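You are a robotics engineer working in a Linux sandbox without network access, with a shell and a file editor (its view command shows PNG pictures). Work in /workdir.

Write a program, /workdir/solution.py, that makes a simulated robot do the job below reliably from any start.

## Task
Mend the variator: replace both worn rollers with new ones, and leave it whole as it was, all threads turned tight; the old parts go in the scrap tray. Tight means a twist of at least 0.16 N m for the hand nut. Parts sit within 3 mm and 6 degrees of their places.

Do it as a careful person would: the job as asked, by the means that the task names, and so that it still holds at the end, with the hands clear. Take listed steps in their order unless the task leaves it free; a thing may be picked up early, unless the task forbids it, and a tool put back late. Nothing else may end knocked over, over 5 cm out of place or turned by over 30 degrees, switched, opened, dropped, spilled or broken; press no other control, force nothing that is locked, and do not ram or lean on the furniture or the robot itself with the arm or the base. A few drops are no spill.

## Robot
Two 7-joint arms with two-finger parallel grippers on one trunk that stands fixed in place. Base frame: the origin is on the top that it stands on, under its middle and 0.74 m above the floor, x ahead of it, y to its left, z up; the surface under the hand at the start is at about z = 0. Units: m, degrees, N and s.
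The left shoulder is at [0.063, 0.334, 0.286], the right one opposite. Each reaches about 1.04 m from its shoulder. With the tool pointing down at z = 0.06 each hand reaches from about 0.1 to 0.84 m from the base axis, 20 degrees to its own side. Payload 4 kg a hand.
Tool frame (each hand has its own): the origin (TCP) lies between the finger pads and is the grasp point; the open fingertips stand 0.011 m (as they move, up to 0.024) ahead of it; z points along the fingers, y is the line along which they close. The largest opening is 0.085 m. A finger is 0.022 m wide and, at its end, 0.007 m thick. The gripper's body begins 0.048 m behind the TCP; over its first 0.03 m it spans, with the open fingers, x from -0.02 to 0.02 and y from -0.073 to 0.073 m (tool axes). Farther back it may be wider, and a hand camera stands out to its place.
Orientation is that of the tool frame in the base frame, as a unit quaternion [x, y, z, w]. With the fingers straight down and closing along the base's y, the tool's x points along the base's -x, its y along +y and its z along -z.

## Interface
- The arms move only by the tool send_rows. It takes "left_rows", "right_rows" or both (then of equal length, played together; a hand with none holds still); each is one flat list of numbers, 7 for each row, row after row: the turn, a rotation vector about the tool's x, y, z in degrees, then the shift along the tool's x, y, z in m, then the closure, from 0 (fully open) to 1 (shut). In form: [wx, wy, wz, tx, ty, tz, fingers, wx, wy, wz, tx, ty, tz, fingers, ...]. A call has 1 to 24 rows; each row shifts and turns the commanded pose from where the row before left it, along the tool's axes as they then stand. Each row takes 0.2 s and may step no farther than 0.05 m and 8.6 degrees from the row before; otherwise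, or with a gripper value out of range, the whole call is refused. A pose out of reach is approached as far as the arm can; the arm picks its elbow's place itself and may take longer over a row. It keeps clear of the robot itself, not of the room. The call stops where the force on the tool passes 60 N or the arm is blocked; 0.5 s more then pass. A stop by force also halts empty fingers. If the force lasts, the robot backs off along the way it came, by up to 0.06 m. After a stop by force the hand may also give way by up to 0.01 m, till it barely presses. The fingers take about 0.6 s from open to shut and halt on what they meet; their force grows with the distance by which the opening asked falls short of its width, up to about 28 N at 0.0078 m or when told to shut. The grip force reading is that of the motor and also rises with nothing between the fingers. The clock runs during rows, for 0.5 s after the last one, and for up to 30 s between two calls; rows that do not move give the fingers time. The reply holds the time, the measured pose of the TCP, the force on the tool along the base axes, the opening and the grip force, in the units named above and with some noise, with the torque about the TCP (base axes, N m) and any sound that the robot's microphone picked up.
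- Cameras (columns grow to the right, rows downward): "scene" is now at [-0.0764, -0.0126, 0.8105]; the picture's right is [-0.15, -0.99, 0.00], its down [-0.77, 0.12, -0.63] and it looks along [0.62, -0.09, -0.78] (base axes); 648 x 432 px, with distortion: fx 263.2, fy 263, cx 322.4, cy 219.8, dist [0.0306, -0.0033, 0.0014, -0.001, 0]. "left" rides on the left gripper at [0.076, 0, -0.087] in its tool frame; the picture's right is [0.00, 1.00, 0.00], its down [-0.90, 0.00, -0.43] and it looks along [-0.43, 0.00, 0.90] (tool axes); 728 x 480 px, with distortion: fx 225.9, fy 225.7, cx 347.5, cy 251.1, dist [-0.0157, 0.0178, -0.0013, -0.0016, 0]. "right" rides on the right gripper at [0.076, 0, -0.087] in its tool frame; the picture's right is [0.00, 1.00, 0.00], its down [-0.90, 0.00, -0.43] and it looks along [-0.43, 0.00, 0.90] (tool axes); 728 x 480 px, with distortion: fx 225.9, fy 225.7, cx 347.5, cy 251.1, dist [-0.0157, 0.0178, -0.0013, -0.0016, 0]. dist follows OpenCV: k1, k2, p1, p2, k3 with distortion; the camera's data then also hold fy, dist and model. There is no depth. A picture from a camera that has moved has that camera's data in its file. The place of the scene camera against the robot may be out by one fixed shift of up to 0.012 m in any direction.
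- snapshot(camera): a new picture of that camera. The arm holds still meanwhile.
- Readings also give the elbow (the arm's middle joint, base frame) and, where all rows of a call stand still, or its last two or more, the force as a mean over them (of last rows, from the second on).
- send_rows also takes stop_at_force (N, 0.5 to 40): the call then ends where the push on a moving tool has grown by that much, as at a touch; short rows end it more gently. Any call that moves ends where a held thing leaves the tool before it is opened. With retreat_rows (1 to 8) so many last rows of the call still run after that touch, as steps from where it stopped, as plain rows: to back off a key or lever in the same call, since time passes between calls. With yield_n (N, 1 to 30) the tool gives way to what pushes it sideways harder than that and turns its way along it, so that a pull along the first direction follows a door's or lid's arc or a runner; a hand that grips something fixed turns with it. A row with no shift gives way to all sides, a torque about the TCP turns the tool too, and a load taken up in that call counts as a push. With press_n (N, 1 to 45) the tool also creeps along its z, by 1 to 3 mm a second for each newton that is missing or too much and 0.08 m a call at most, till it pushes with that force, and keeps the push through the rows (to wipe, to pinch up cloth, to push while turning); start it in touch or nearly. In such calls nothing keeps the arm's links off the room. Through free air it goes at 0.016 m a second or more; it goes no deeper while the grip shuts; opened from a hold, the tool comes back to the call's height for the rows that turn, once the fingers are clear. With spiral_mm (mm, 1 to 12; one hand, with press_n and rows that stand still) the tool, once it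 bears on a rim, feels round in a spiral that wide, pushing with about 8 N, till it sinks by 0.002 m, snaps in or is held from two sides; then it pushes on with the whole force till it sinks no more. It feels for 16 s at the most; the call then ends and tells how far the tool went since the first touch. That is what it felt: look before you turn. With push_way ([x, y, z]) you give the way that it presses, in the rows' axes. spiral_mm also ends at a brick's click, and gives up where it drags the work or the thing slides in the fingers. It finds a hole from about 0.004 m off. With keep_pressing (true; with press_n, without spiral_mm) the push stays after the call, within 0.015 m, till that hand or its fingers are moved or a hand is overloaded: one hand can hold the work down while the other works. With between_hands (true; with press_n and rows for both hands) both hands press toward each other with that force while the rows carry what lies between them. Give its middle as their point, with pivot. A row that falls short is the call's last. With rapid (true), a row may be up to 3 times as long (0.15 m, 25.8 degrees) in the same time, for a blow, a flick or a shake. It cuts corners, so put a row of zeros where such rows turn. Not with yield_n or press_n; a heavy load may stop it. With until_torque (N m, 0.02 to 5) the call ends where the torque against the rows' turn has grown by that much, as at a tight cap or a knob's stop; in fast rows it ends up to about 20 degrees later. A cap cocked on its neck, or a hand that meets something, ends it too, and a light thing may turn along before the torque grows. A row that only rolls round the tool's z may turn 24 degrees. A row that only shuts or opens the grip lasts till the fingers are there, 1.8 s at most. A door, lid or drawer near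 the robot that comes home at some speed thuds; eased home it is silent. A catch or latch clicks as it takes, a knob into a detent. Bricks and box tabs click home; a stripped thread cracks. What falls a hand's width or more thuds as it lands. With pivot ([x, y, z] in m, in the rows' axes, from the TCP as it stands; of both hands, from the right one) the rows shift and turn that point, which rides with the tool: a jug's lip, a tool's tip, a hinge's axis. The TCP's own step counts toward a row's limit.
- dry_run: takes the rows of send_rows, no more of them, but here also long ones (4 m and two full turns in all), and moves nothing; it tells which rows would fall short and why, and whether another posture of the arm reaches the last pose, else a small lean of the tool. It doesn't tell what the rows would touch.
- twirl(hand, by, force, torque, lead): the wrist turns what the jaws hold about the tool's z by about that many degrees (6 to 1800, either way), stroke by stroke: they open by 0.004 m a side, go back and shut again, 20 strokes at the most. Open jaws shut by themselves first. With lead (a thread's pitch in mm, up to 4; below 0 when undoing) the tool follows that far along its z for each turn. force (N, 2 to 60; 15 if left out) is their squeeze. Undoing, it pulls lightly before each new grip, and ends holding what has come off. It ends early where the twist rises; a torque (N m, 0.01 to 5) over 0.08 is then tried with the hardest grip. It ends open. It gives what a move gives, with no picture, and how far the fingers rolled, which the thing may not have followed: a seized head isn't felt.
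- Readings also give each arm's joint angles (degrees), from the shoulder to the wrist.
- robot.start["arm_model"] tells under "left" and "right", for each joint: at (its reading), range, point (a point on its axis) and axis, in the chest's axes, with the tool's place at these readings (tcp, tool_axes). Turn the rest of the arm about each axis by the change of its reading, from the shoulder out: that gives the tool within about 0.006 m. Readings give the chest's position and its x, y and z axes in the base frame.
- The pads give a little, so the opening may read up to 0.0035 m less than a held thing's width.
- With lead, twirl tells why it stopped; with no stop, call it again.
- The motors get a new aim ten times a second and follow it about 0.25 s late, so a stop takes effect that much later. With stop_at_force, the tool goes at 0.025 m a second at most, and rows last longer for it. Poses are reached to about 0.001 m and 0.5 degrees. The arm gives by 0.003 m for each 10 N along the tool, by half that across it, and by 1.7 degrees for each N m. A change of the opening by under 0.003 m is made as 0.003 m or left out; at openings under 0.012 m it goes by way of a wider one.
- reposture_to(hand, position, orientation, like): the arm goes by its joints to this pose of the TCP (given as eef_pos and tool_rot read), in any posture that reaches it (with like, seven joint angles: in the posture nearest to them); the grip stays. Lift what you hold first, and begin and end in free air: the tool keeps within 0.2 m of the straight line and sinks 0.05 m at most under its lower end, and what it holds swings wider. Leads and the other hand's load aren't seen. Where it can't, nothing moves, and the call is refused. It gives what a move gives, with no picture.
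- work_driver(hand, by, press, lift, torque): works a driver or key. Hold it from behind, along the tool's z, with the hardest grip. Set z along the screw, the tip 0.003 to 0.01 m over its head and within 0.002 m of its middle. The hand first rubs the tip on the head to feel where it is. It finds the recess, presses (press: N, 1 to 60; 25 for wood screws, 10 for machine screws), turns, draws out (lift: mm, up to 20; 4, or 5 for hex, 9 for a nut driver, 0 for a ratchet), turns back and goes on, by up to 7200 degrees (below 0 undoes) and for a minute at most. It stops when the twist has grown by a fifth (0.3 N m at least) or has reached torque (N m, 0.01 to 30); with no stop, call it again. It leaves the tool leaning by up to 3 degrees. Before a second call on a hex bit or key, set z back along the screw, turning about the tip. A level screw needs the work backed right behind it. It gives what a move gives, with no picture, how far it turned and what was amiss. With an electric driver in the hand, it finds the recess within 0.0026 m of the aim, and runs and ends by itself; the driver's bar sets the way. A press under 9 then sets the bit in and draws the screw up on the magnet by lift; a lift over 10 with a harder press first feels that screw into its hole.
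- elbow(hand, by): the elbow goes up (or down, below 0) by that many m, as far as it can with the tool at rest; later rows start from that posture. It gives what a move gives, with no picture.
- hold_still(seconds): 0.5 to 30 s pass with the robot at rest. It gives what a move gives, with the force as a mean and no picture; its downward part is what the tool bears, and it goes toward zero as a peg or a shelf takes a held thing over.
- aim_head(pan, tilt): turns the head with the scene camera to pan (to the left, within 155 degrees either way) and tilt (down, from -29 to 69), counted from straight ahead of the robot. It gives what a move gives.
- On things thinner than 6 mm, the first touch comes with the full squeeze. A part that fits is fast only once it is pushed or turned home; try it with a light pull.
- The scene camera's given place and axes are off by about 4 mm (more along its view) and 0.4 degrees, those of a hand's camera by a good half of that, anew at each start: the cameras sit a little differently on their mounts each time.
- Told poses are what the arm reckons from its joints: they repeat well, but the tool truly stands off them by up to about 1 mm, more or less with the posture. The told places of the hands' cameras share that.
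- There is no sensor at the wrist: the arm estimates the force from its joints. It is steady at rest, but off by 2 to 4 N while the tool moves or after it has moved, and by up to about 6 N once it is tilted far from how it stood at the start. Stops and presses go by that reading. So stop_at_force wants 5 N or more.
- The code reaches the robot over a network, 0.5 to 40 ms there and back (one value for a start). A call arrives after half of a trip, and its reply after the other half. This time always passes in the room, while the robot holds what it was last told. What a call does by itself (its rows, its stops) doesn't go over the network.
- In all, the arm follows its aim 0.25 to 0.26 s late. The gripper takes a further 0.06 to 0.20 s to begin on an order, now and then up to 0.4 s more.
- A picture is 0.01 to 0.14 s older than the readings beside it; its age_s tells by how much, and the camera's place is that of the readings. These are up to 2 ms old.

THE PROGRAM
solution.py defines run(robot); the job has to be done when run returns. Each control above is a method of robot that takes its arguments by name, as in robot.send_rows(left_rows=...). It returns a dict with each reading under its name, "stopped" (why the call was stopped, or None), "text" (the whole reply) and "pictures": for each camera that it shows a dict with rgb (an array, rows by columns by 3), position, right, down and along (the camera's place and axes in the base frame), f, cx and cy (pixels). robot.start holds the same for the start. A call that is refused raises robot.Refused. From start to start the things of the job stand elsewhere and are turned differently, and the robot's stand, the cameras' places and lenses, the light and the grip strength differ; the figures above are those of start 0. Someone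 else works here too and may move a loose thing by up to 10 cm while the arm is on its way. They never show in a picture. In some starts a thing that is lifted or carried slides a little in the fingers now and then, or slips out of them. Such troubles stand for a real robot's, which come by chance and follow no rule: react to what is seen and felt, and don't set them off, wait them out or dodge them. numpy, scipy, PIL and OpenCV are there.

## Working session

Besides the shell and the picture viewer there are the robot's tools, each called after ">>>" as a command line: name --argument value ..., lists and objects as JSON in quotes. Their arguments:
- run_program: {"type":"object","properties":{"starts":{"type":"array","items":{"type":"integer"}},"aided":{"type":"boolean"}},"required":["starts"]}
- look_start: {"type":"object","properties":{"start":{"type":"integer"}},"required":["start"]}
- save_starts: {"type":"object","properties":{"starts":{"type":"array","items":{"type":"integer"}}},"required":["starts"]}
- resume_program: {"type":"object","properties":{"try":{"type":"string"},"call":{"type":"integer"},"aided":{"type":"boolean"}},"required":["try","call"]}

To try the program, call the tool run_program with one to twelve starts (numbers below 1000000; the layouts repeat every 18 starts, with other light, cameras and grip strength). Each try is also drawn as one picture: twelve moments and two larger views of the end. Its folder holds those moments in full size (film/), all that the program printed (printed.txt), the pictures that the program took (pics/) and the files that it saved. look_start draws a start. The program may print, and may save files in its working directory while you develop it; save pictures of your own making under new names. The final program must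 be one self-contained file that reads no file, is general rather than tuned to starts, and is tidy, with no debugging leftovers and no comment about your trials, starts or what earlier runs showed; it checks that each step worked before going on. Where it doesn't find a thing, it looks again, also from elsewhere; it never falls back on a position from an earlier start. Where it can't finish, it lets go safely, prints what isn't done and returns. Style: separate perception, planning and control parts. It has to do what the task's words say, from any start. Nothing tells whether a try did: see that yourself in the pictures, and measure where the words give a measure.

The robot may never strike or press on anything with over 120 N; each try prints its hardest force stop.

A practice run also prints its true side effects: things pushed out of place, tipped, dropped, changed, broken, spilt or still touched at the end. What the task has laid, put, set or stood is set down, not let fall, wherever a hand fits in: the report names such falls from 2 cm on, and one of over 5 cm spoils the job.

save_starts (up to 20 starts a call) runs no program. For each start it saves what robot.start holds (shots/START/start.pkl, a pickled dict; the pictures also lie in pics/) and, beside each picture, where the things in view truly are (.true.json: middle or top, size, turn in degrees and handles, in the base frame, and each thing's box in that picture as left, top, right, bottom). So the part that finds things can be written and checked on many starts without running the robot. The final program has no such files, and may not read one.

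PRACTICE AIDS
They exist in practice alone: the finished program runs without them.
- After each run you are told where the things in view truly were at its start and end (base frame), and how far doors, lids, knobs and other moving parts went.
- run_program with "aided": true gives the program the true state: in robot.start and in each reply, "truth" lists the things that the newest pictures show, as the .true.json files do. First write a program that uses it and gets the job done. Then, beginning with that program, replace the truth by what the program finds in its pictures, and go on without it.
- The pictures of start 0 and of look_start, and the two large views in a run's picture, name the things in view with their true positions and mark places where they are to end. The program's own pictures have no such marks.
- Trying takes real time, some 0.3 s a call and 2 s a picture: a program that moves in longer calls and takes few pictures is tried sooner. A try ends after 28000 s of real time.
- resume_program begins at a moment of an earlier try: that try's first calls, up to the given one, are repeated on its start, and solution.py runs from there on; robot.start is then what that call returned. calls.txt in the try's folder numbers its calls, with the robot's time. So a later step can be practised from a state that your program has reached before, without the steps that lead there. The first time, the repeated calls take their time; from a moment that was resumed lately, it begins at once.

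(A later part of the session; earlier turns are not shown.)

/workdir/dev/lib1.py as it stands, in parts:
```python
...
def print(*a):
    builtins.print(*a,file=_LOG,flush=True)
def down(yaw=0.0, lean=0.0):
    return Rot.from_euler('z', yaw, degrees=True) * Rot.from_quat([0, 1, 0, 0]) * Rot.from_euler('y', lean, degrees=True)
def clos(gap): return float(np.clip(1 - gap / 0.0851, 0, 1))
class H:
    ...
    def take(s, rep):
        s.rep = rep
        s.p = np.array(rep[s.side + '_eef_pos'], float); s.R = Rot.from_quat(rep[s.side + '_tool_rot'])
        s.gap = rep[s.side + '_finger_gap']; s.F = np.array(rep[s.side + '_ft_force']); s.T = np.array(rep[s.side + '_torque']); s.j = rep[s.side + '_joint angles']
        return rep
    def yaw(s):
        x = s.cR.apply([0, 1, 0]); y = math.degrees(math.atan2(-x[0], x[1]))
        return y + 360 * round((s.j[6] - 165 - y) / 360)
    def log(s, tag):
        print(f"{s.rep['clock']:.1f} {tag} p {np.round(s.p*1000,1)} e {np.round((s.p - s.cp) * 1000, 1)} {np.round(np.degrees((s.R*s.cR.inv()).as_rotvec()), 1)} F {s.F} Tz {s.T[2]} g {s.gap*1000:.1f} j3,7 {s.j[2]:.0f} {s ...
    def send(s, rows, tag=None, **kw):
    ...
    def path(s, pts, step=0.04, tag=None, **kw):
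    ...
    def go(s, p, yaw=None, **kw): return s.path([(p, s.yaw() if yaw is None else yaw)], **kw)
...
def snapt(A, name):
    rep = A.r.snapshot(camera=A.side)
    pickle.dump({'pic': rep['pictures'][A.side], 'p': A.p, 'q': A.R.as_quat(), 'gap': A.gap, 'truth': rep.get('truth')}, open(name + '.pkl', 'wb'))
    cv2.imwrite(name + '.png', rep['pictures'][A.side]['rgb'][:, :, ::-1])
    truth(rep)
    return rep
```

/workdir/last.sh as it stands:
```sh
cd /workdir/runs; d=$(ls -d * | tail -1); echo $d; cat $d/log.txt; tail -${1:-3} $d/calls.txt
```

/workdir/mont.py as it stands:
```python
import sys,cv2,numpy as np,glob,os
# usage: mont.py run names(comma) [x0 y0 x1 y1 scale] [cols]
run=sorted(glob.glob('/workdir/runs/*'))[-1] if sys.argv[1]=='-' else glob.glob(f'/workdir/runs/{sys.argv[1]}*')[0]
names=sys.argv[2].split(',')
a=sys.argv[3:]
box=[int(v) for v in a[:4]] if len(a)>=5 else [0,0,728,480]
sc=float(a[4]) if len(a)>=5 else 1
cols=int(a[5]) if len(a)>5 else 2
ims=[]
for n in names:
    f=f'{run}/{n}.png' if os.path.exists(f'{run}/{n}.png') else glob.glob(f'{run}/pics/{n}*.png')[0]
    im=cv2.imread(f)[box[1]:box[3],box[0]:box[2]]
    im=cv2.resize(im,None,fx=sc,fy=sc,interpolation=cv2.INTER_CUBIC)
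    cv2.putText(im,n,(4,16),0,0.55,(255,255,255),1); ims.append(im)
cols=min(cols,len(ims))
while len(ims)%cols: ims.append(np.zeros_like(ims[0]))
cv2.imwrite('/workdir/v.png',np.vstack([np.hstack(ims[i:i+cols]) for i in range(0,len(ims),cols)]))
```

```bash
sh /workdir/last.sh 1 | cut -c1-220; python3 /workdir/mont.py - o60,g60,l60,t-120,ng,np 240 160 460 380 2.2 3
```

```text
008_start0
291.8 over p [ 539.3 -196.   139.9] e [ 0.   0.7 -0.1] [ 0.1  0.5 -0.1] F [ 0.5 -1.2  1.1] Tz 0.11 g 27.2 j3,7 -16 36  
    T fan pulley [0.52, -0.23, 0.053] yaw 0.0 tilt 0
    T pulley boss [0.52, -0.23, 0.088] yaw 0.0 tilt 0
    T sliding pulley [0.52, -0.23, 0.089] yaw 0.0 tilt 0
    T variator roller [0.559, -0.23, 0.093] yaw 0.0 tilt 7
    T variator roller [0.69, -0.253, 0.02] yaw 44.0 tilt 11
    T variator roller [0.501, -0.198, 0.093] yaw 120.0 tilt 4
    T variator roller [0.614, -0.189, 0.02] yaw -89.0 tilt 11
    T variator roller [0.539, -0.264, 0.093] yaw -60.0 tilt 7
    T ramp plate [0.5, -0.075, 0.021] yaw 0.0 tilt 0
    T dust cover [0.31, -0.089, 0.029] yaw 0.0 tilt 0
    T clamp washer [0.31, -0.281, 0.012] yaw 0.0 tilt 0
    T hand nut [0.359, -0.28, 0.018] yaw -169.0 tilt 0
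    T worn roller [0.539, -0.198, 0.093] yaw 60.0 tilt 4
    T variator stand [0.52, -0.23, 0.082] yaw 0.0 tilt 0
293.7 touch p [ 538.9 -196.4  109.8] e [-0.3  0.3 -0.2] [ 0.1  0.5 -0.1] F [-0.2 -0.2  1.2] Tz -0.02 g 26.8 j3,7 -15 35  
294.4 up p [ 538.9 -196.5  111.9] e [-0.3  0.2  0.1] [ 0.1  0.5 -0.1] F [-0.6 -0.4 -0.5] Tz 0.0 g 27.2 j3,7 -15 35  
295.3 grip p [ 539.1 -196.6  111.9] e [-0.1  0.1  0.1] [ 0.1  0.5 -0.1] F [-0.2 -0.4 -0.5] Tz 0.05 g 24.9 j3,7 -15 35  
296.8 lift p [ 540.1 -196.2  189.7] e [ 0.9  0.5 -0.3] [0.2 0.3 0. ] F [-0.6 -0.9 -7.1] Tz 0.24 g 24.9 j3,7 -16 37  
    T sliding pulley [0.521, -0.229, 0.16] yaw 0.0 tilt 10
    T variator roller [0.558, -0.23, 0.167] yaw 0.0 tilt 9
    T variator roller [0.502, -0.198, 0.168] yaw 121.0 tilt 12
    T variator roller [0.54, -0.263, 0.16] yaw -58.0 tilt 16
    T worn roller [0.539, -0.198, 0.171] yaw 60.0 tilt 15
    T worn roller [0.501, -0.263, 0.157] yaw -120.0 tilt 14
300.5 tray p [ 724.8 -104.4   98.6] e [-0.2  0.6 -1.4] [-0.2  0.2 -0.1] F [-2.2 -0.6  0.9] Tz 0.05 g 18.1 j3,7 1 -18  
301.7 tray2 p [ 756.5 -102.3   62.4] e [ 1.5  2.7 17.4] [ 0.5 -0.5  0.1] F [-9.3 -0.6 20.3] Tz 0.15 g 18.1 j3,7 1 -18  
 -0.6, 20.3]
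right_torque: [0.2, -0.2, 0.15]
right_finger_gap: 0.0181
right_grip_force: 27.5
right_joint angles: [17.9, 82.4, 1.3, 2.1, -1.6, 95.0, -17.8]
right_elbow: [0.458, -0.2068, 0.3418]
right joints allow a turn about the tool's z of: [150.0, -190.0]
chest position: [0.0, -0.0, 0.2859]
chest axes: [[1.0, 0.0, 0.0005], [0.0, 1.0, -0.0001], [-0.0005, 0.0001, 1.0]]
head pan, tilt: [-8.6, 50.8]
303.1 rel p [ 756.4 -102.3   62.3] e [-0.1  0.  -0.1] [0. 0. 0.] F [-1.5  0.5  0.7] Tz 0.16 g 30.0 j3,7 1 -18  
    T fan pulley [0.521, -0.227, 0.053] yaw -1.0 tilt 0
    T pulley boss [0.521, -0.227, 0.088] yaw -8.0 tilt 0
    T sliding pulley [0.52, -0.228, 0.114] yaw -30.0 tilt 5
    T variator roller [0.691, -0.253, 0.02] yaw 44.0 tilt 11
    T worn roller [0.747, -0.102, 0.02] yaw 0.0 tilt 11
    T variator stand [0.521, -0.227, 0.082] yaw -1.0 tilt 0
310.1 over p [ 504.1 -264.8  148.1] e [ 3.3 -1.5  8.1] [ 0.7  0.2 -0.1] F [-6.8 -0.7 42.8] Tz 0.33 g 30.0 j3,7 30 -110  
    T fan pulley [0.521, -0.227, 0.052] yaw -1.0 tilt 0
    T pulley boss [0.521, -0.227, 0.088] yaw -8.0 tilt 2
    T sliding pulley [0.52, -0.229, 0.114] yaw -30.0 tilt 8
    T variator roller [0.52, -0.192, 0.123] yaw 91.0 tilt 18
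    T variator roller [0.487, -0.211, 0.118] yaw 150.0 tilt 8
    T variator roller [0.52, -0.267, 0.114] yaw -91.0 tilt 13
    T worn roller [0.488, -0.248, 0.114] yaw -151.0 tilt 9
311.1 touch p [ 504.5 -265.4  149.3] e [0. 0. 0.] [0. 0. 0.] F [-2.8  0.4  2.8] Tz 0.05 g 34.4 j3,7 30 -110 stopped in row 2 (right hand): the force on the tool changed by as much as was asked; the commanded pose now l 
312.3 up p [ 502.1 -263.2  150.3] e [ 1.3  0.1 -1. ] [-0.1 -0.1  0.3] F [-0.6 -2.   5.9] Tz 0.02 g 26.8 j3,7 30 -111  
313.4 grip p [ 500.7 -263.2  149.7] e [-0.   0.1 -1.6] [-0.   0.3  0.2] F [-1.8 -0.7  1.8] Tz -0.02 g 0.0 j3,7 30 -111  
    T sliding pulley [0.521, -0.228, 0.114] yaw -31.0 tilt 5
    T variator roller [0.552, -0.248, 0.119] yaw -32.0 tilt 13
    T variator roller [0.487, -0.208, 0.118] yaw 148.0 tilt 10
    T variator roller [0.52, -0.266, 0.116] yaw -92.0 tilt 8
    T worn roller [0.486, -0.246, 0.115] yaw -151.0 tilt 13
315.1 lift p [ 501.  -262.7  187.1] e [ 0.2  0.6 -2.9] [-0.   0.3  0.2] F [ 0.1 -0.6  1.9] Tz 0.12 g 0.0 j3,7 32 -113  
319.2 tray p [723.7 -73.7  96.6] e [-1.3  1.3 -3.4] [-0.3  0.5  0.2] F [-1.9  0.3  2.4] Tz 0.14 g 0.0 j3,7 2 -20  
321.2 tray2 p [746.2 -74.5  50. ] e [-8.8  0.5  5. ] [-0.1 -0.2  0.2] F [-0.2 -0.7  2.3] Tz 0.19 g 0.0 j3,7 6 -20  
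5.9, 94.5, -20.1]
right_elbow: [0.453, -0.189, 0.335]
right hand out of reach, approached as far as the arm can: row 2 (row 2: joint 4 at its end (1 is at the shoulder); short by 0.012 m and 0.0 degrees)
right joints allow a turn about the tool's z of: [150.0, -190.0]
chest position: [0.0001, -0.0, 0.2859]
chest axes: [[1.0, 0.0, 0.0], [0.0, 1.0, 0.0], [0.0, 0.0, 1.0]]
head pan, tilt: [-8.6, 50.8]
322.3 rel p [746.5 -74.6  49.7] e [ 0.3 -0.1 -0.3] [-0.1 -0.1 -0. ] F [-1.2 -0.9  2.6] Tz 0.3 g 30.0 j3,7 6 -20  
    T pulley boss [0.522, -0.227, 0.088] yaw -9.0 tilt 0
    T worn roller [0.747, -0.106, 0.02] yaw 0.0 tilt 11
327.5 overN p [ 690.4 -253.6   60.1] e [ 0.4 -0.6  0.1] [ 0.2  0.1 -0.1] F [-1.3  0.6  1. ] Tz 0.01 g 32.9 j3,7 -5 35  
328.6 atN p [ 689.2 -253.7   48. ] e [-0.8 -0.7  0. ] [ 0.2  0.1 -0.1] F [ 0.  -1.9  0.8] Tz 0.05 g 32.9 j3,7 -5 35  
329.7 grip p [ 689.3 -253.7   48.2] e [-0.7 -0.7  0.2] [ 0.2  0.1 -0.1] F [ 0.  -2.2  1.3] Tz 0.15 g 18.1 j3,7 -5 35  
332.5 overP p [ 538.8 -196.7  145.5] e [-0.7 -0.5  0.5] [ 0.3  0.  -0.3] F [-1.  -1.9  3.5] Tz 0.2 g 18.1 j3,7 -9 40  
    T pulley boss [0.521, -0.228, 0.088] yaw -10.0 tilt 0
    T sliding pulley [0.521, -0.228, 0.089] yaw -31.0 tilt 0
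    T variator roller [0.554, -0.247, 0.094] yaw -31.0 tilt 5
    T variator roller [0.54, -0.196, 0.118] yaw 60.0 tilt 11
    T variator roller [0.521, -0.19, 0.093] yaw 89.0 tilt 11
    T variator roller [0.488, -0.208, 0.094] yaw 149.0 tilt 6
    T variator roller [0.521, -0.265, 0.094] yaw -91.0 tilt 10
    T worn roller [0.487, -0.246, 0.093] yaw -151.0 tilt 10
333.2 fix p [ 540.  -195.8  144.6] e [-0.2 -0.   0.1] [ 0.2  0.1 -0.3] F [-0.5 -1.9  2.9] Tz -0.02 g 18.1 j3,7 -9 40  
333.9 fix p [ 539.9 -197.   144.4] e [ 0.2 -0.8 -0.5] [ 0.2  0.1 -0.3] F [-0.7 -1.5  2.7] Tz 0.04 g 18.1 j3,7 -9 40  
334.6 fix p [ 539.9 -195.7  145.6] e [ 0.6 -0.3  0.1] [ 0.2  0.1 -0.3] F [-0.7 -1.8  2.3] Tz 0.09 g 18.1 j3,7 -9 40  
336.2 in p [ 540.  -195.7  132.5] e [0. 0. 0.] [0. 0. 0.] F [ 1.2 -0.7  1.8] Tz 0.01 g 18.1 j3,7 -9 39 stopped in row 5 (right hand): the force on the tool changed by as much as was asked; the commanded pose now l 
337.1 rel p [ 538.8 -195.5  132.4] e [-1.2  0.2 -0.1] [0. 0. 0.] F [-0.2 -1.2  1.3] Tz 0.1 g 26.8 j3,7 -9 39  
    T pulley boss [0.521, -0.227, 0.088] yaw -9.0 tilt 0
    T sliding pulley [0.52, -0.227, 0.089] yaw -29.0 tilt 0
    T variator roller [0.554, -0.246, 0.094] yaw -29.0 tilt 3
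    T variator roller [0.546, -0.182, 0.094] yaw 126.0 tilt 76
    T variator roller [0.519, -0.189, 0.093] yaw 91.0 tilt 11
    T variator roller [0.487, -0.209, 0.094] yaw 151.0 tilt 5
    T variator roller [0.521, -0.265, 0.093] yaw -89.0 tilt 11
    T worn roller [0.487, -0.247, 0.093] yaw -149.0 tilt 10
126 338.1 s snapshot
```

View /workdir/v.png

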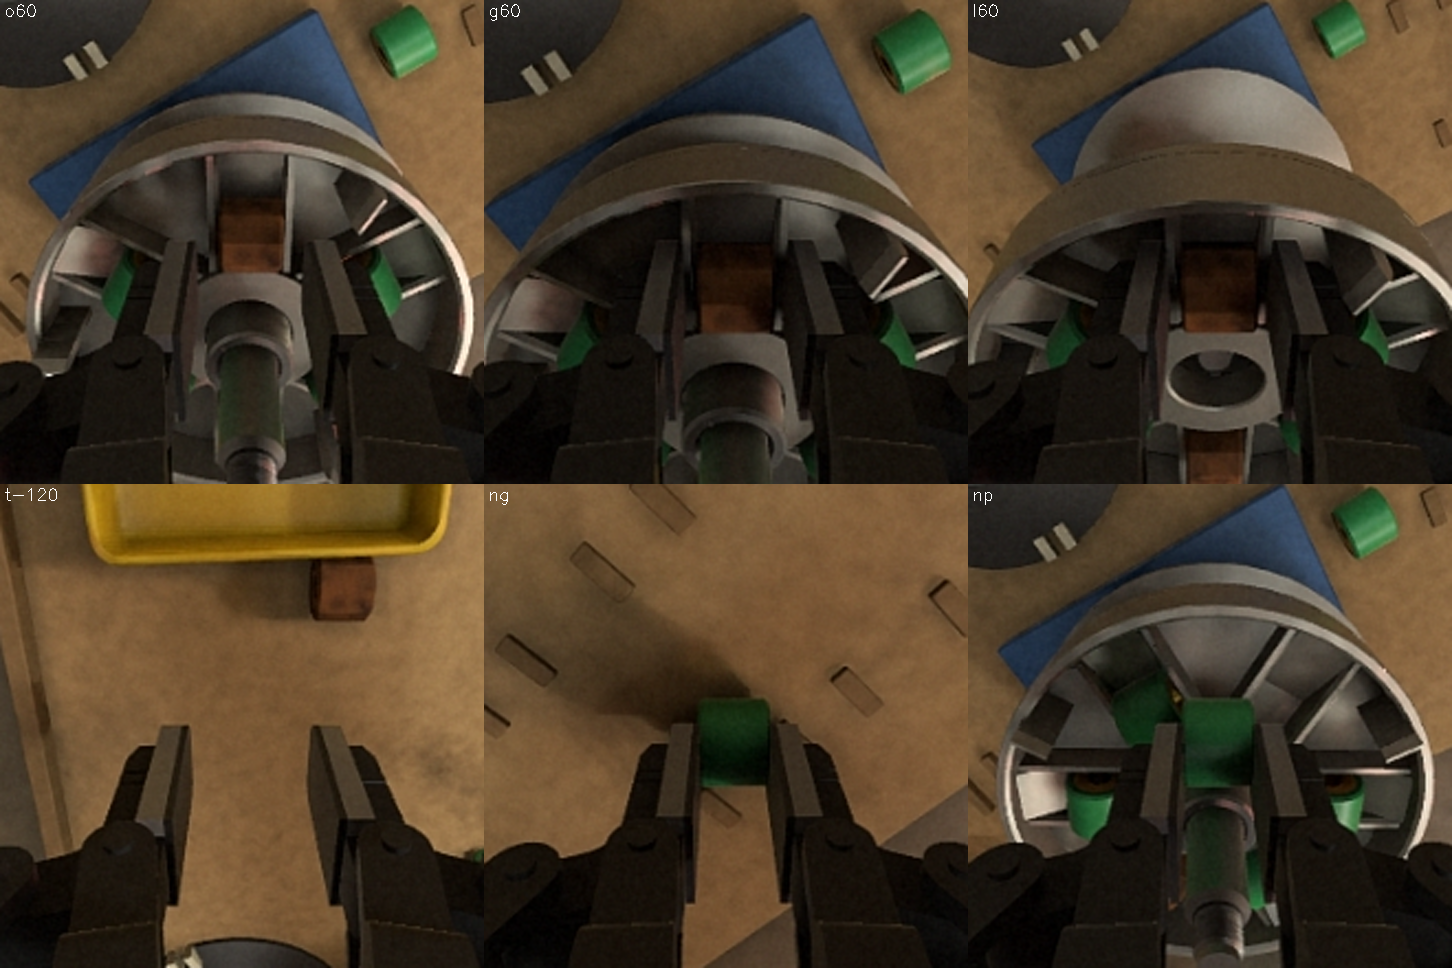

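```bash
cd /workdir/dev
cat > geo.py <<'EOF'
import numpy as np, cv2, pickle, glob
from scipy.spatial.transform import Rotation as Rot
from scipy.optimize import least_squares
np.set_printoptions(suppress=True, linewidth=200, precision=3)
def load(run,name):
    return pickle.load(open(glob.glob(f'/workdir/runs/{run}*/{name}.pkl')[0],'rb'))
class V:
    def __init__(s,d,cal=np.zeros(6)):
        s.d=d; p=d['pic']; s.rgb=p['rgb']; s.p=p
        s.img=cv2.GaussianBlur(s.rgb.astype(np.float32),(0,0),0.7)
        s.R0=np.array([p['right'],p['down'],p['along']]).T; s.t0=np.array(p['position']); s.set(cal)
    def set(s,cal):
        s.R=s.R0@Rot.from_rotvec(cal[3:]).as_matrix(); s.t=s.t0+s.R0@cal[:3]; return s
    def proj(s,P):
        c=(np.asarray(P)-s.t)@s.R; x,y=c[...,0]/c[...,2],c[...,1]/c[...,2]
        k1,k2,p1,p2,k3=s.p['dist']; r2=x*x+y*y; f=1+r2*(k1+r2*(k2+r2*k3))
        return np.stack([s.p['f']*(x*f+2*p1*x*y+p2*(r2+2*x*x))+s.p['cx'],s.p['fy']*(y*f+p1*(r2+2*y*y)+2*p2*x*y)+s.p['cy']],-1)
    def ray(s,uv):
        K=np.array([[s.p['f'],0,s.p['cx']],[0,s.p['fy'],s.p['cy']],[0,0,1]])
        n=cv2.undistortPoints(np.asarray(uv,float).reshape(-1,1,2),K,np.array(s.p['dist'],float)).reshape(-1,2)
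        return np.c_[n,np.ones(len(n))]@s.R.T
    def on(s,uv,z):
        r=s.ray(uv); return s.t+r*((z-s.t[2])/r[:,2])[:,None]
    def ortho(s,c,z,half=0.08,res=0.00025):
        g=np.arange(-half,half,res); X,Y=np.meshgrid(g,-g)
        uv=s.proj(np.stack([X+c[0],Y+c[1],np.full_like(X,z)],-1)).astype(np.float32)
        return cv2.remap(s.rgb,uv[...,0],uv[...,1],cv2.INTER_CUBIC)
def circ(c,r,z,a): return np.stack([c[0]+r*np.cos(a),c[1]+r*np.sin(a),np.full_like(a,z)],-1)
def edges(v,P,Pn,w=4):
    uv=v.proj(P); n=v.proj(Pn)-uv; n=np.c_[n[:,1],-n[:,0]]; n/=np.linalg.norm(n,axis=1)[:,None]
    t=np.arange(-w-1,w+1.01,0.25); S=(uv[:,None]+t[None,:,None]*n[:,None]).astype(np.float32)
    I=cv2.remap(v.img,S[...,0],S[...,1],cv2.INTER_LINEAR)
    g=np.linalg.norm(I[:,8:]-I[:,:-8],axis=2); tt=t[4:-4]
    k=g.argmax(1); ok=(k>0)&(k<len(tt)-1)&(uv[:,0]>8)&(uv[:,0]<720)&(uv[:,1]>8)&(uv[:,1]<470)
    k=np.clip(k,1,len(tt)-2); i=np.arange(len(k)); a,b,c=g[i,k-1],g[i,k],g[i,k+1]
    d=tt[k]+0.25*0.5*(a-c)/np.minimum(a-2*b+c,-1e-6)
    ok&=(b>12)&(I.sum(2).min(1)>75)
    return uv+d[:,None]*n,n,ok
EOF
cat > g1.py <<'EOF'
from geo import *
C=np.array([0.52,-0.23])
vs=[V(load(r,n)) for r,n in [('002','a'),('002','b'),('003','a'),('003','b'),('005','h'),('005','h2'),('006','c0'),('006','c1'),('005','g'),('005','f0')]]
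a=np.linspace(0,2*np.pi,180,endpoint=False)
x=np.r_[np.zeros(6),0.0725,0.125,0,0]
for it,w in enumerate([10,6,3,2,2]):
    E=[edges(v.set(x[:6]),circ(C+x[8:],x[6],x[7],a),circ(C+x[8:],x[6],x[7],a+0.01),w) for v in vs]
    def f(x,split=False):
        r=[((v.set(x[:6]).proj(circ(C+x[8:],x[6],x[7],a))-e)*n).sum(1)[ok] for v,(e,n,ok) in zip(vs,E)]
        return r if split else np.concatenate(r)
    x=least_squares(f,x,loss='cauchy',f_scale=0.5,x_scale=1e-3).x
    print(x[:3]*1e3,np.degrees(x[3:6]),x[6:]*1e3,[(len(r),round(float(np.median(abs(r))),2)) for r in f(x,True)])
np.save('cal0.npy',x[:6])
for v in vs:
    v.set(x[:6]); e,n,ok=edges(v,circ(C,x[6],x[7],a),circ(C,x[6],x[7],a+0.01),3)
    r=least_squares(lambda y:((v.proj(circ(C+y[:2],x[6],y[2],a))-e)*n).sum(1)[ok],[0,0,x[7]],loss='cauchy',f_scale=0.3,x_scale=1e-3)
    print(r.x*1e3,np.median(abs(r.fun)))
EOF
python3 g1.py
```

```text
[-8.938  3.507  5.736] [-0.096  1.932 -3.3  ] [ 71.641 126.47   -0.853   1.024] [(176, 0.19), (133, 0.35), (172, 0.18), (164, 0.19), (153, 0.2), (141, 0.23), (149, 0.28), (141, 0.27), (124, 0.33), (100, 0.29)]
[-6.547  2.98   6.254] [-0.083  1.125 -1.933] [ 71.599 125.587  -0.883   1.016] [(179, 0.17), (166, 0.31), (175, 0.17), (162, 0.18), (152, 0.18), (142, 0.22), (154, 0.27), (146, 0.23), (126, 0.34), (143, 0.27)]
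[-6.902  2.927  6.431] [-0.079  1.241 -2.142] [ 71.596 125.358  -0.889   1.038] [(178, 0.16), (169, 0.3), (174, 0.15), (166, 0.18), (149, 0.17), (144, 0.25), (148, 0.27), (145, 0.24), (129, 0.33), (139, 0.31)]
[-7.462  3.302  5.88 ] [-0.071  1.437 -2.559] [ 71.58  126.034  -0.893   1.04 ] [(177, 0.16), (165, 0.26), (175, 0.18), (169, 0.2), (146, 0.18), (145, 0.24), (144, 0.27), (147, 0.22), (126, 0.29), (142, 0.29)]
[-7.399  3.386  5.67 ] [-0.077  1.417 -2.521] [ 71.567 126.303  -0.893   1.033] [(177, 0.16), (167, 0.25), (175, 0.18), (167, 0.17), (147, 0.19), (146, 0.26), (145, 0.23), (148, 0.24), (127, 0.31), (142, 0.27)]
[ -0.768   0.937 126.209] 0.15156576311010667
[ -1.104   1.143 126.145] 0.1811563609515728
[ -0.891   1.195 126.535] 0.13195582965183442
[ -0.906   1.116 126.302] 0.16795364621706754
[ -0.819   1.    126.446] 0.1616194265236534
[ -0.943   1.035 126.55 ] 0.14747605427537297
[ -0.757   0.842 126.566] 0.16014660341503223
[ -0.988   0.939 126.063] 0.17925391999886142
[ -0.759   1.222 125.684] 0.11365895769929446
[ -0.696   0.859 126.202] 0.19463886888195217
```

```bash
cd /workdir/dev; cat > g2.py <<'EOF'
from geo import *
C=np.array([0.52,-0.23])
vs=[V(load(r,n)) for r,n in [('002','a'),('002','c'),('003','a'),('003','b'),('005','h'),('005','h2'),('006','c0'),('006','c1'),('005','g'),('005','g2')]]
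a=np.linspace(0,2*np.pi,180,endpoint=False)
x=np.r_[np.zeros(6),0.0716,0.126,0,0]
for it,w in enumerate([8,5,3,2]):
    E=[edges(v.set(x[:6]),circ(C+x[8:],x[6],x[7],a),circ(C+x[8:],x[6],x[7],a+0.01),w) for v in vs]
    def f(x,split=False):
        r=[((v.set(x[:6]).proj(circ(C+x[8:],x[6],x[7],a))-e)*n).sum(1)[ok] for v,(e,n,ok) in zip(vs,E)]
        return r if split else np.concatenate(r+[x[:3]/0.002,np.degrees(x[3:6])/0.25,[(x[7]-0.126)/0.00005]])
    x=least_squares(f,x,loss='soft_l1',f_scale=0.3,x_scale=1e-3).x
print(x[:3]*1e3,np.degrees(x[3:6]),x[6:]*1e3,[(len(r),round(float(np.median(abs(r))),2)) for r in f(x,True)])
np.save('cal0.npy',x[:6])
cal=x[:6]; C=C+x[8:]
vs=[V(load('007',n),cal) for n in ['r0','r1','r2','r3','r4']]
# scan (r,z) for circle edges
rs=np.arange(0.003,0.075,0.00025); zs=np.arange(0.08,0.16,0.0005)
def scan(vs,C,rs,zs):
  S=np.ones((len(zs),len(rs)))
  a=np.linspace(0,2*np.pi,90,endpoint=False)
  for v in vs:
    for i,z in enumerate(zs):
        P=np.stack([C[0]+rs[:,None]*np.cos(a),C[1]+rs[:,None]*np.sin(a),np.full((len(rs),len(a)),z)],-1)
        uv=v.proj(P).astype(np.float32); I=cv2.remap(v.img,uv[...,0],uv[...,1],cv2.INTER_LINEAR)
        g=np.zeros((len(rs),len(a))); g[1:-1]=np.linalg.norm(I[2:]-I[:-2],axis=2)
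        S[i]*=(np.sqrt(g).mean(1))**(2/len(vs))
  return S
from scipy.ndimage import maximum_filter
def peaks(S,n=12):
  m=(S==maximum_filter(S,(7,5))); idx=np.argwhere(m); idx=idx[np.argsort(-S[m])][:n]
  print([(round(rs[j]*1e3,2),round(zs[i]*1e3,1),round(S[i,j],1)) for i,j in idx].__repr__().replace('np.float64',''))
S=scan(vs,C,rs,zs); peaks(S)
vs2=[V(load('006',n),cal) for n in ['r0','r1','r2','r3']]
S2=scan(vs2,C,rs,zs); peaks(S2)
vs3=[V(load(r,n),cal) for r,n in [('005','h'),('005','h2'),('005','g'),('005','g2')]]; S3=scan(vs3,C,rs,zs); peaks(S3,7)
vs4=[V(load(r,n),cal) for r,n in [('006','c0'),('006','c1'),('006','w1'),('006','w2')]]; S4=scan(vs4,C,rs,zs); peaks(S4,7)
zs=np.arange(0.1,0.17,0.0005)
vs5=[V(load(r,n),cal) for r,n in [('002','a'),('002','b'),('003','a'),('003','b'),('003','c')]]; S5=scan(vs5,C,rs,zs); peaks(S5,7)
# walls: scan (lateral,z) in 3 radial bands
ls=np.arange(0.006,0.016,0.0001); zs=np.arange(0.085,0.11,0.00025); rs=ls
for band in [(0.028,0.04),(0.04,0.052),(0.052,0.063)]:
  S=np.zeros((len(zs),len(ls)))
  rr=np.linspace(*band,12)
  for v in vs:
    for k in range(6):
      for sg in (1,-1):
        u=np.array([np.cos(k*np.pi/3),np.sin(k*np.pi/3)]); w=sg*np.array([-u[1],u[0]])
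        for i,z in enumerate(zs):
            xy=C+rr[None,:,None]*u+ls[:,None,None]*w
            uv=v.proj(np.concatenate([xy,np.full(xy.shape[:2]+(1,),z)],-1)).astype(np.float32)
            I=cv2.remap(v.img,uv[...,0],uv[...,1],cv2.INTER_LINEAR).mean(2).mean(1)
            S[i,2:-2]+=np.sqrt(abs(I[4:]-I[:-4]))
  peaks(S,4)
EOF
python3 g2.py; python3 -c "
import pickle,numpy as np
from scipy.spatial.transform import Rotation as Rot
for i in range(0,18,3):
    s=pickle.load(open(f'/workdir/shots/{i}/start.pkl','rb')); p=s['pictures']['right']; R=Rot.from_quat(s['right_tool_rot'])
    print(i,(R.inv().apply(p['position']-np.array(s['right_eef_pos']))*1e3).round(1),R.inv().apply(p['along']).round(3),p['f'],p['cx'],p['cy'],p['dist'])
"
```

```text
[-3.995  2.931  5.005] [-0.084  0.22   0.106] [ 71.921 126.     -0.817   1.039] [(178, 0.16), (87, 0.24), (175, 0.18), (167, 0.19), (147, 0.19), (144, 0.29), (148, 0.27), (148, 0.19), (124, 0.25), (70, 0.17)]
[((5.25), (155.5), (33.0)), ((25.75), (95.0), (30.1)), ((67.0), (102.5), (25.4)), ((69.5), (102.5), (22.0)), ((14.75), (96.0), (19.3)), ((10.0), (110.0), (18.0)), ((14.0), (93.5), (17.2)), ((6.75), (157.0), (16.4)), ((5.75), (143.0), (16.0)), ((69.25), (97.5), (15.9)), ((12.5), (110.0), (13.8)), ((62.25), (109.0), (13.6))]
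[((67.0), (102.0), (23.0)), ((5.5), (143.0), (15.3)), ((8.25), (140.0), (15.2)), ((70.0), (101.0), (15.2)), ((67.25), (106.5), (14.3)), ((5.5), (154.0), (14.2)), ((6.0), (135.0), (14.2)), ((69.0), (97.0), (14.0)), ((63.0), (107.5), (13.3)), ((5.25), (147.5), (12.6)), ((62.25), (103.0), (10.1)), ((7.0), (143.0), (9.9))]
[((72.0), (126.0), (11.0)), ((15.0), (112.5), (2.8)), ((72.25), (112.0), (2.8)), ((16.25), (115.5), (2.8)), ((72.5), (101.0), (2.6)), ((72.75), (108.5), (2.6)), ((72.75), (104.0), (2.6))]
[((3.0), (80.0), (0.0)), ((3.25), (80.0), (0.0)), ((3.5), (80.0), (0.0)), ((3.75), (80.0), (0.0)), ((4.0), (80.0), (0.0)), ((4.25), (80.0), (0.0)), ((4.5), (80.0), (0.0))]
[((17.5), (161.0), (21.8)), ((6.25), (160.5), (21.1)), ((72.0), (126.0), (18.1)), ((4.75), (155.5), (13.1)), ((18.25), (147.5), (7.5)), ((17.0), (135.5), (7.1)), ((15.0), (128.0), (5.7))]
[((10.5), (94.0), (189.2)), ((11.0), (86.5), (148.9)), ((10.0), (99.8), (140.7)), ((9.6), (104.0), (137.0))]
[((10.5), (94.0), (201.4)), ((11.2), (89.3), (160.6)), ((11.1), (87.5), (159.9)), ((12.4), (93.8), (152.9))]
[((12.5), (93.8), (220.3)), ((10.5), (93.8), (210.6)), ((11.1), (87.5), (202.0)), ((12.1), (91.5), (193.5))]
0 [ 76.7   1.4 -87.3] [-0.429 -0.001  0.903] 225.9 347.5 251.1 [-0.0157  0.0178 -0.0013 -0.0016  0.    ]
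3 [ 74.5   0.7 -87.4] [-0.429 -0.001  0.903] 225.9 347.5 251.1 [-0.0157  0.0178 -0.0013 -0.0016  0.    ]
6 [ 76.7   1.2 -87.3] [-0.429  0.     0.903] 225.9 347.5 251.1 [-0.0157  0.0178 -0.0013 -0.0016  0.    ]
9 [ 76.   -1.2 -87.6] [-0.43  -0.     0.903] 225.9 347.5 251.1 [-0.0157  0.0178 -0.0013 -0.0016  0.    ]
12 [ 76.1  -1.3 -87.6] [-0.43   0.     0.903] 225.9 347.5 251.1 [-0.0157  0.0178 -0.0013 -0.0016  0.    ]
15 [ 75.5  -1.1 -87.5] [-0.431 -0.001  0.902] 225.9 347.5 251.1 [-0.0157  0.0178 -0.0013 -0.0016  0.    ]
```

```bash
cd /workdir/dev
cat > g3.py <<'EOF'
from geo import *
cal=np.load('cal0.npy'); C=np.array([0.5192,-0.229])
def o(r,n,c,z,half=0.02,res=0.0001):
    im=V(load(r,n),cal).ortho(c,z,half,res).copy()
    im=np.clip(im*1.4,0,255).astype(np.uint8)
    N=im.shape[0]
    for k in range(0,N,50): im[k,:8]=(255,0,0); im[-8:,k]=(255,0,0)
    im[N//2,::4]=(0,255,255); im[::4,N//2]=(0,255,255)
    return im[:400,:400]
c=C+[0,-0.06]
r1=[o('006','r2',c,0.112),o('006','r3',c,0.112),o('007','r1',c,0.112),o('007','r2',c,0.112)]
r2=[o('006','r2',C,0.1245),o('006','r1',C,0.1245),o('006','w1',C,0.137),o('005','h',C,0.143)]
cv2.imwrite('/workdir/v.png',np.vstack([np.hstack(r1),np.hstack(r2)])[:,:,::-1])
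ims=[]
import json
for i in range(18):
    s=pickle.load(open(f'/workdir/shots/{i}/start.pkl','rb')); v=V({'pic':s['pictures']['right']})
    x=0.47 if i in (5,13) else 0.52
    u=v.proj(np.array([x,-0.2,0.05])).astype(int); a=np.clip(u[0]-130,0,728-260); b=np.clip(u[1]-130,0,480-260)
    ims.append(v.rgb[b:b+260,a:a+260])
cv2.imwrite('/workdir/v2.png',np.vstack([np.hstack(ims[i:i+6]) for i in (0,6,12)])[:,:,::-1])
EOF
python3 g3.py
```

```text
(no output)
```

View /workdir/v.png

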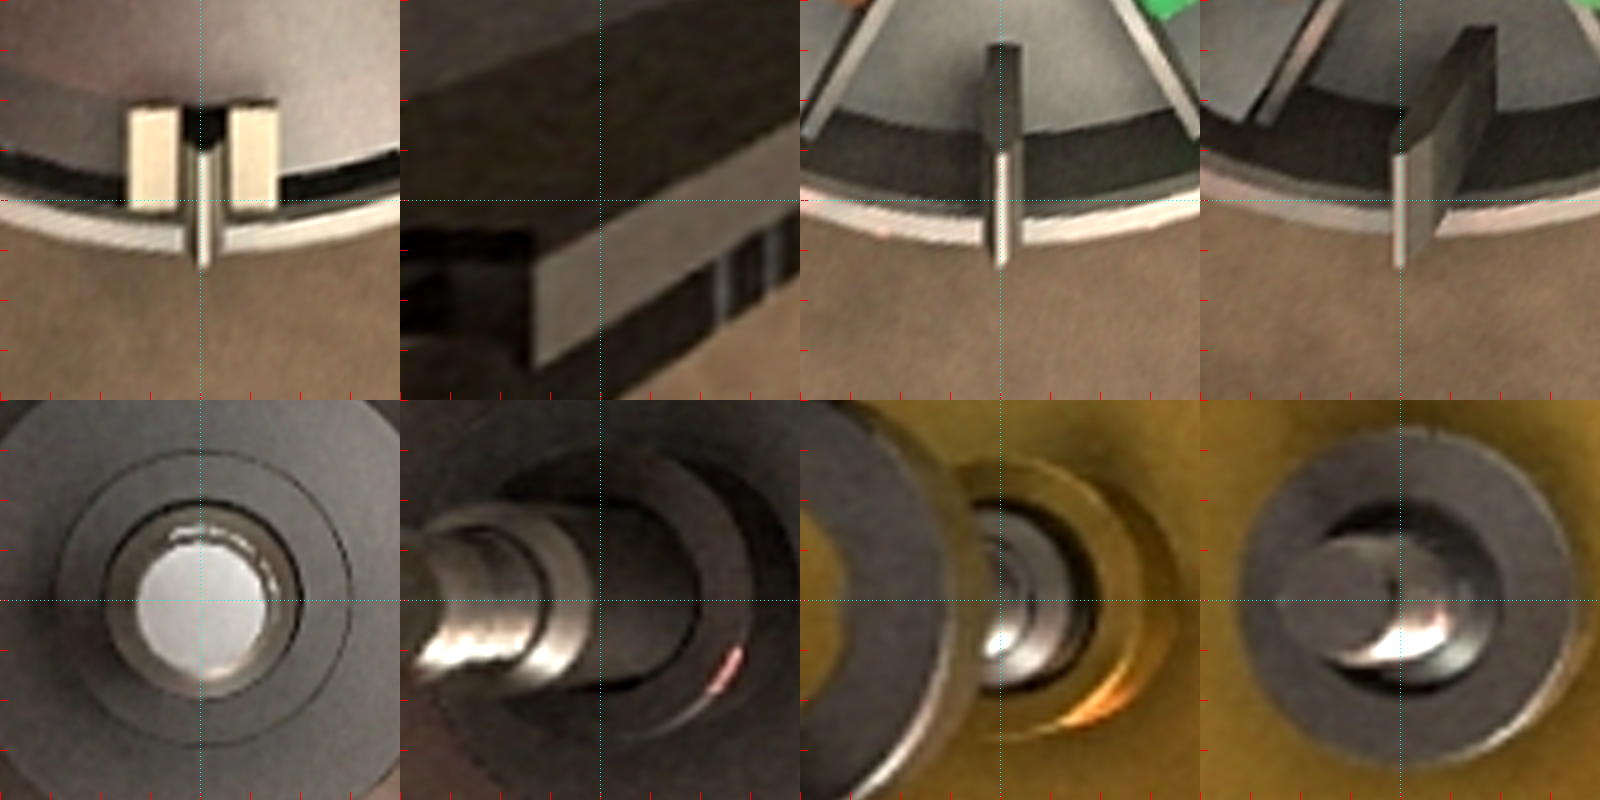

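View /workdir/v2.png

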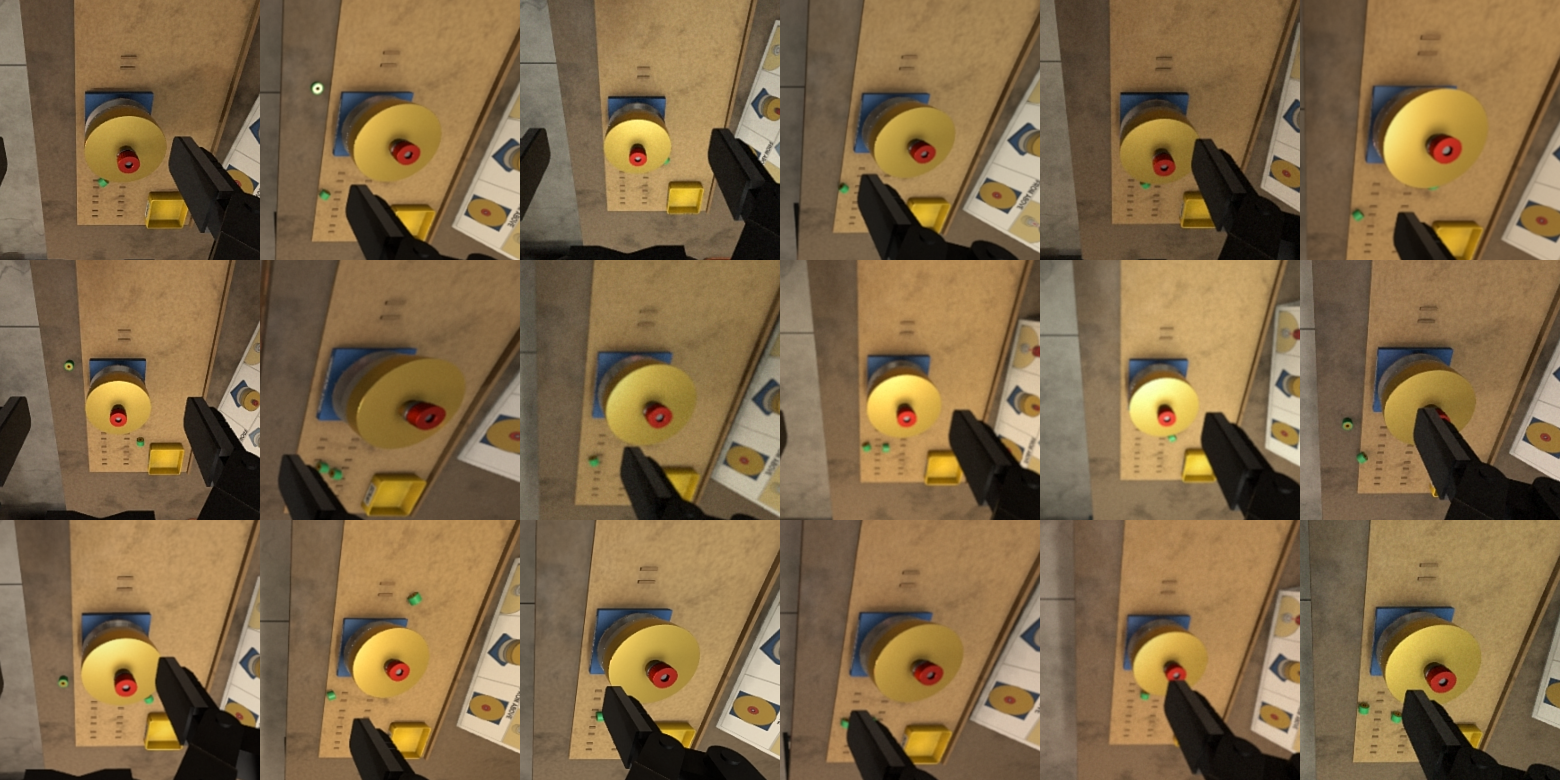

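```bash
cd /workdir/dev
cat > e7.py <<'EOF'
def run(robot):
    L=H(robot,'left'); L.go([0.48,0.15,0.42],0)
    R = H(robot, 'right'); C=np.array([0.5192,-0.229,0]); Z=lambda z:C+[0,0,z]
    R.take(robot.reposture_to(hand='right', position=[0.52,-0.23,0.3], orientation=list(down(-168).as_quat()), like=[12,26,0,89,0,65,0])); R.cp=np.array([0.52,-0.23,0.3]); R.cR=down(-168); R.log('rep')
    R.grip=clos(0.045)
    R.path([(Z(0.2),-308),(Z(0.1675),-308)],tag='at')
    def roll(deg,per,dz=0,pre=None,tag='roll',**kw):
        n=math.ceil(abs(deg)/per); rows=[]
        if pre is not None: R.grip=clos(pre); rows=[[0]*6+[R.grip]]
        rows+=[[0,0,deg/n,0,0,dz/n,R.grip]]*n
        try: rep=R.send(rows,tag,**kw)
        except robot.Refused as e:
            print('REFUSED',e); rep=R.send(rows,tag,rapid=True,**kw)
        print('      yaw',round(R.yaw(),1),{k:v for k,v in rep.items() if any(w in k for w in ('sound','heard','mean','roll','sank','went'))})
        return rep
    for k in range(8):
        roll(-280,14 if k<4 else 17.5,-0.002*280/360,pre=0)
        if k>=5:
            R.go(R.cp+[0,0,0.003],stop_at_force=6,step=0.001,tag='pull')
            if not R.rep['stopped'] and abs(R.p[2]-R.cp[2])<0.0012 and k==7: break
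            R.go(Z(0.1675+(k+1)*0.002*280/360),tag='back')
        roll(280,14 if k<4 else 17.5,0,pre=0.045,tag='ret')
    snapt(R,'off')
    R.go(R.cp+[0,0,0.012],stop_at_force=6,step=0.003,tag='lift'); snapt(R,'off2')
    R.go(Z(0.176)+[0.0005,0,0],stop_at_force=5,step=0.002,tag='touch'); snapt(R,'touch')
    roll(280,14,0.002*280/360,tag='on'); snapt(R,'on1')
    z=R.cp.copy()
    R.go(R.cp+[0,0,0.003],stop_at_force=6,step=0.001,tag='pull'); R.go(z)
    for k in range(8):
        roll(-280,17.5,0,pre=0.045,tag='ret')
        R.go(Z(R.cp[2]))
        if roll(280,17.5 if k<5 else 8,0.002*280/360,pre=0,tag='on',until_torque=0.25 if k<5 else 0.15) ['stopped'] and k>=5: break
    snapt(R,'tight')
    print(R.rep['text'][-900:])
    for k in range(8):
        roll(3,3,0,tag='more')
        if abs(R.T[2])>0.7: break
    snapt(R,'tight2')
    R.set(0.045,'open'); snapt(R,'tight3')
EOF
cat lib1.py e7.py > ../solution.py
```

```text
(no output)
```

>>> run_program --starts '[0]' --aided true

```text
start 0: the program ran to its end; ended at 186 s after 63 calls; force stops 0; side effects: none; picture: runs/009_start0/film.png
truly, at the start (base frame, m): fan pulley middle [0.52, -0.23, 0.053], turned 0.0 degrees; sliding pulley middle [0.52, -0.23, 0.089], turned 0.0 degrees; variator roller middle [0.691, -0.253, 0.02], turned 44.0 degrees; variator roller middle [0.614, -0.189, 0.02], turned -89.0 degrees; dust cover middle [0.52, -0.23, 0.116], turned 0.0 degrees; clamp washer middle [0.52, -0.23, 0.14], turned 0.0 degrees; hand nut middle [0.52, -0.23, 0.152], turned 0.0 degrees; scrap top [0.79, -0.08, 0.013], turned 0.0 degrees; variator leaflet middle [0.563, 0.157, 0.133], turned -9.0 degrees; variator board middle [0.52, -0.155, 0.011], turned 0.0 degrees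; variator stand middle [0.52, -0.23, 0.082], turned 0.0 degrees
truly, at the end (base frame, m): fan pulley middle [0.52, -0.229, 0.053], turned 0.0 degrees; sliding pulley middle [0.52, -0.229, 0.089], turned 0.0 degrees; variator roller middle [0.69, -0.252, 0.02], turned 44.0 degrees; variator roller middle [0.614, -0.188, 0.02], turned -89.0 degrees; dust cover middle [0.52, -0.229, 0.116], turned 0.0 degrees; clamp washer middle [0.52, -0.229, 0.14], turned 0.0 degrees; hand nut middle [0.52, -0.229, 0.153], turned -20.0 degrees; scrap top [0.79, -0.08, 0.013], turned 0.0 degrees; variator stand middle [0.52, -0.229, 0.082], turned 0.0 degrees; variator board middle [0.52, -0.155, 0.011], turned 0.0 degrees; scrap tray middle [0.79, -0.08, 0.024], turned 0.0 degrees; variator leaflet middle [0.563, 0.157, 0.133], turned -9.0 degrees
```

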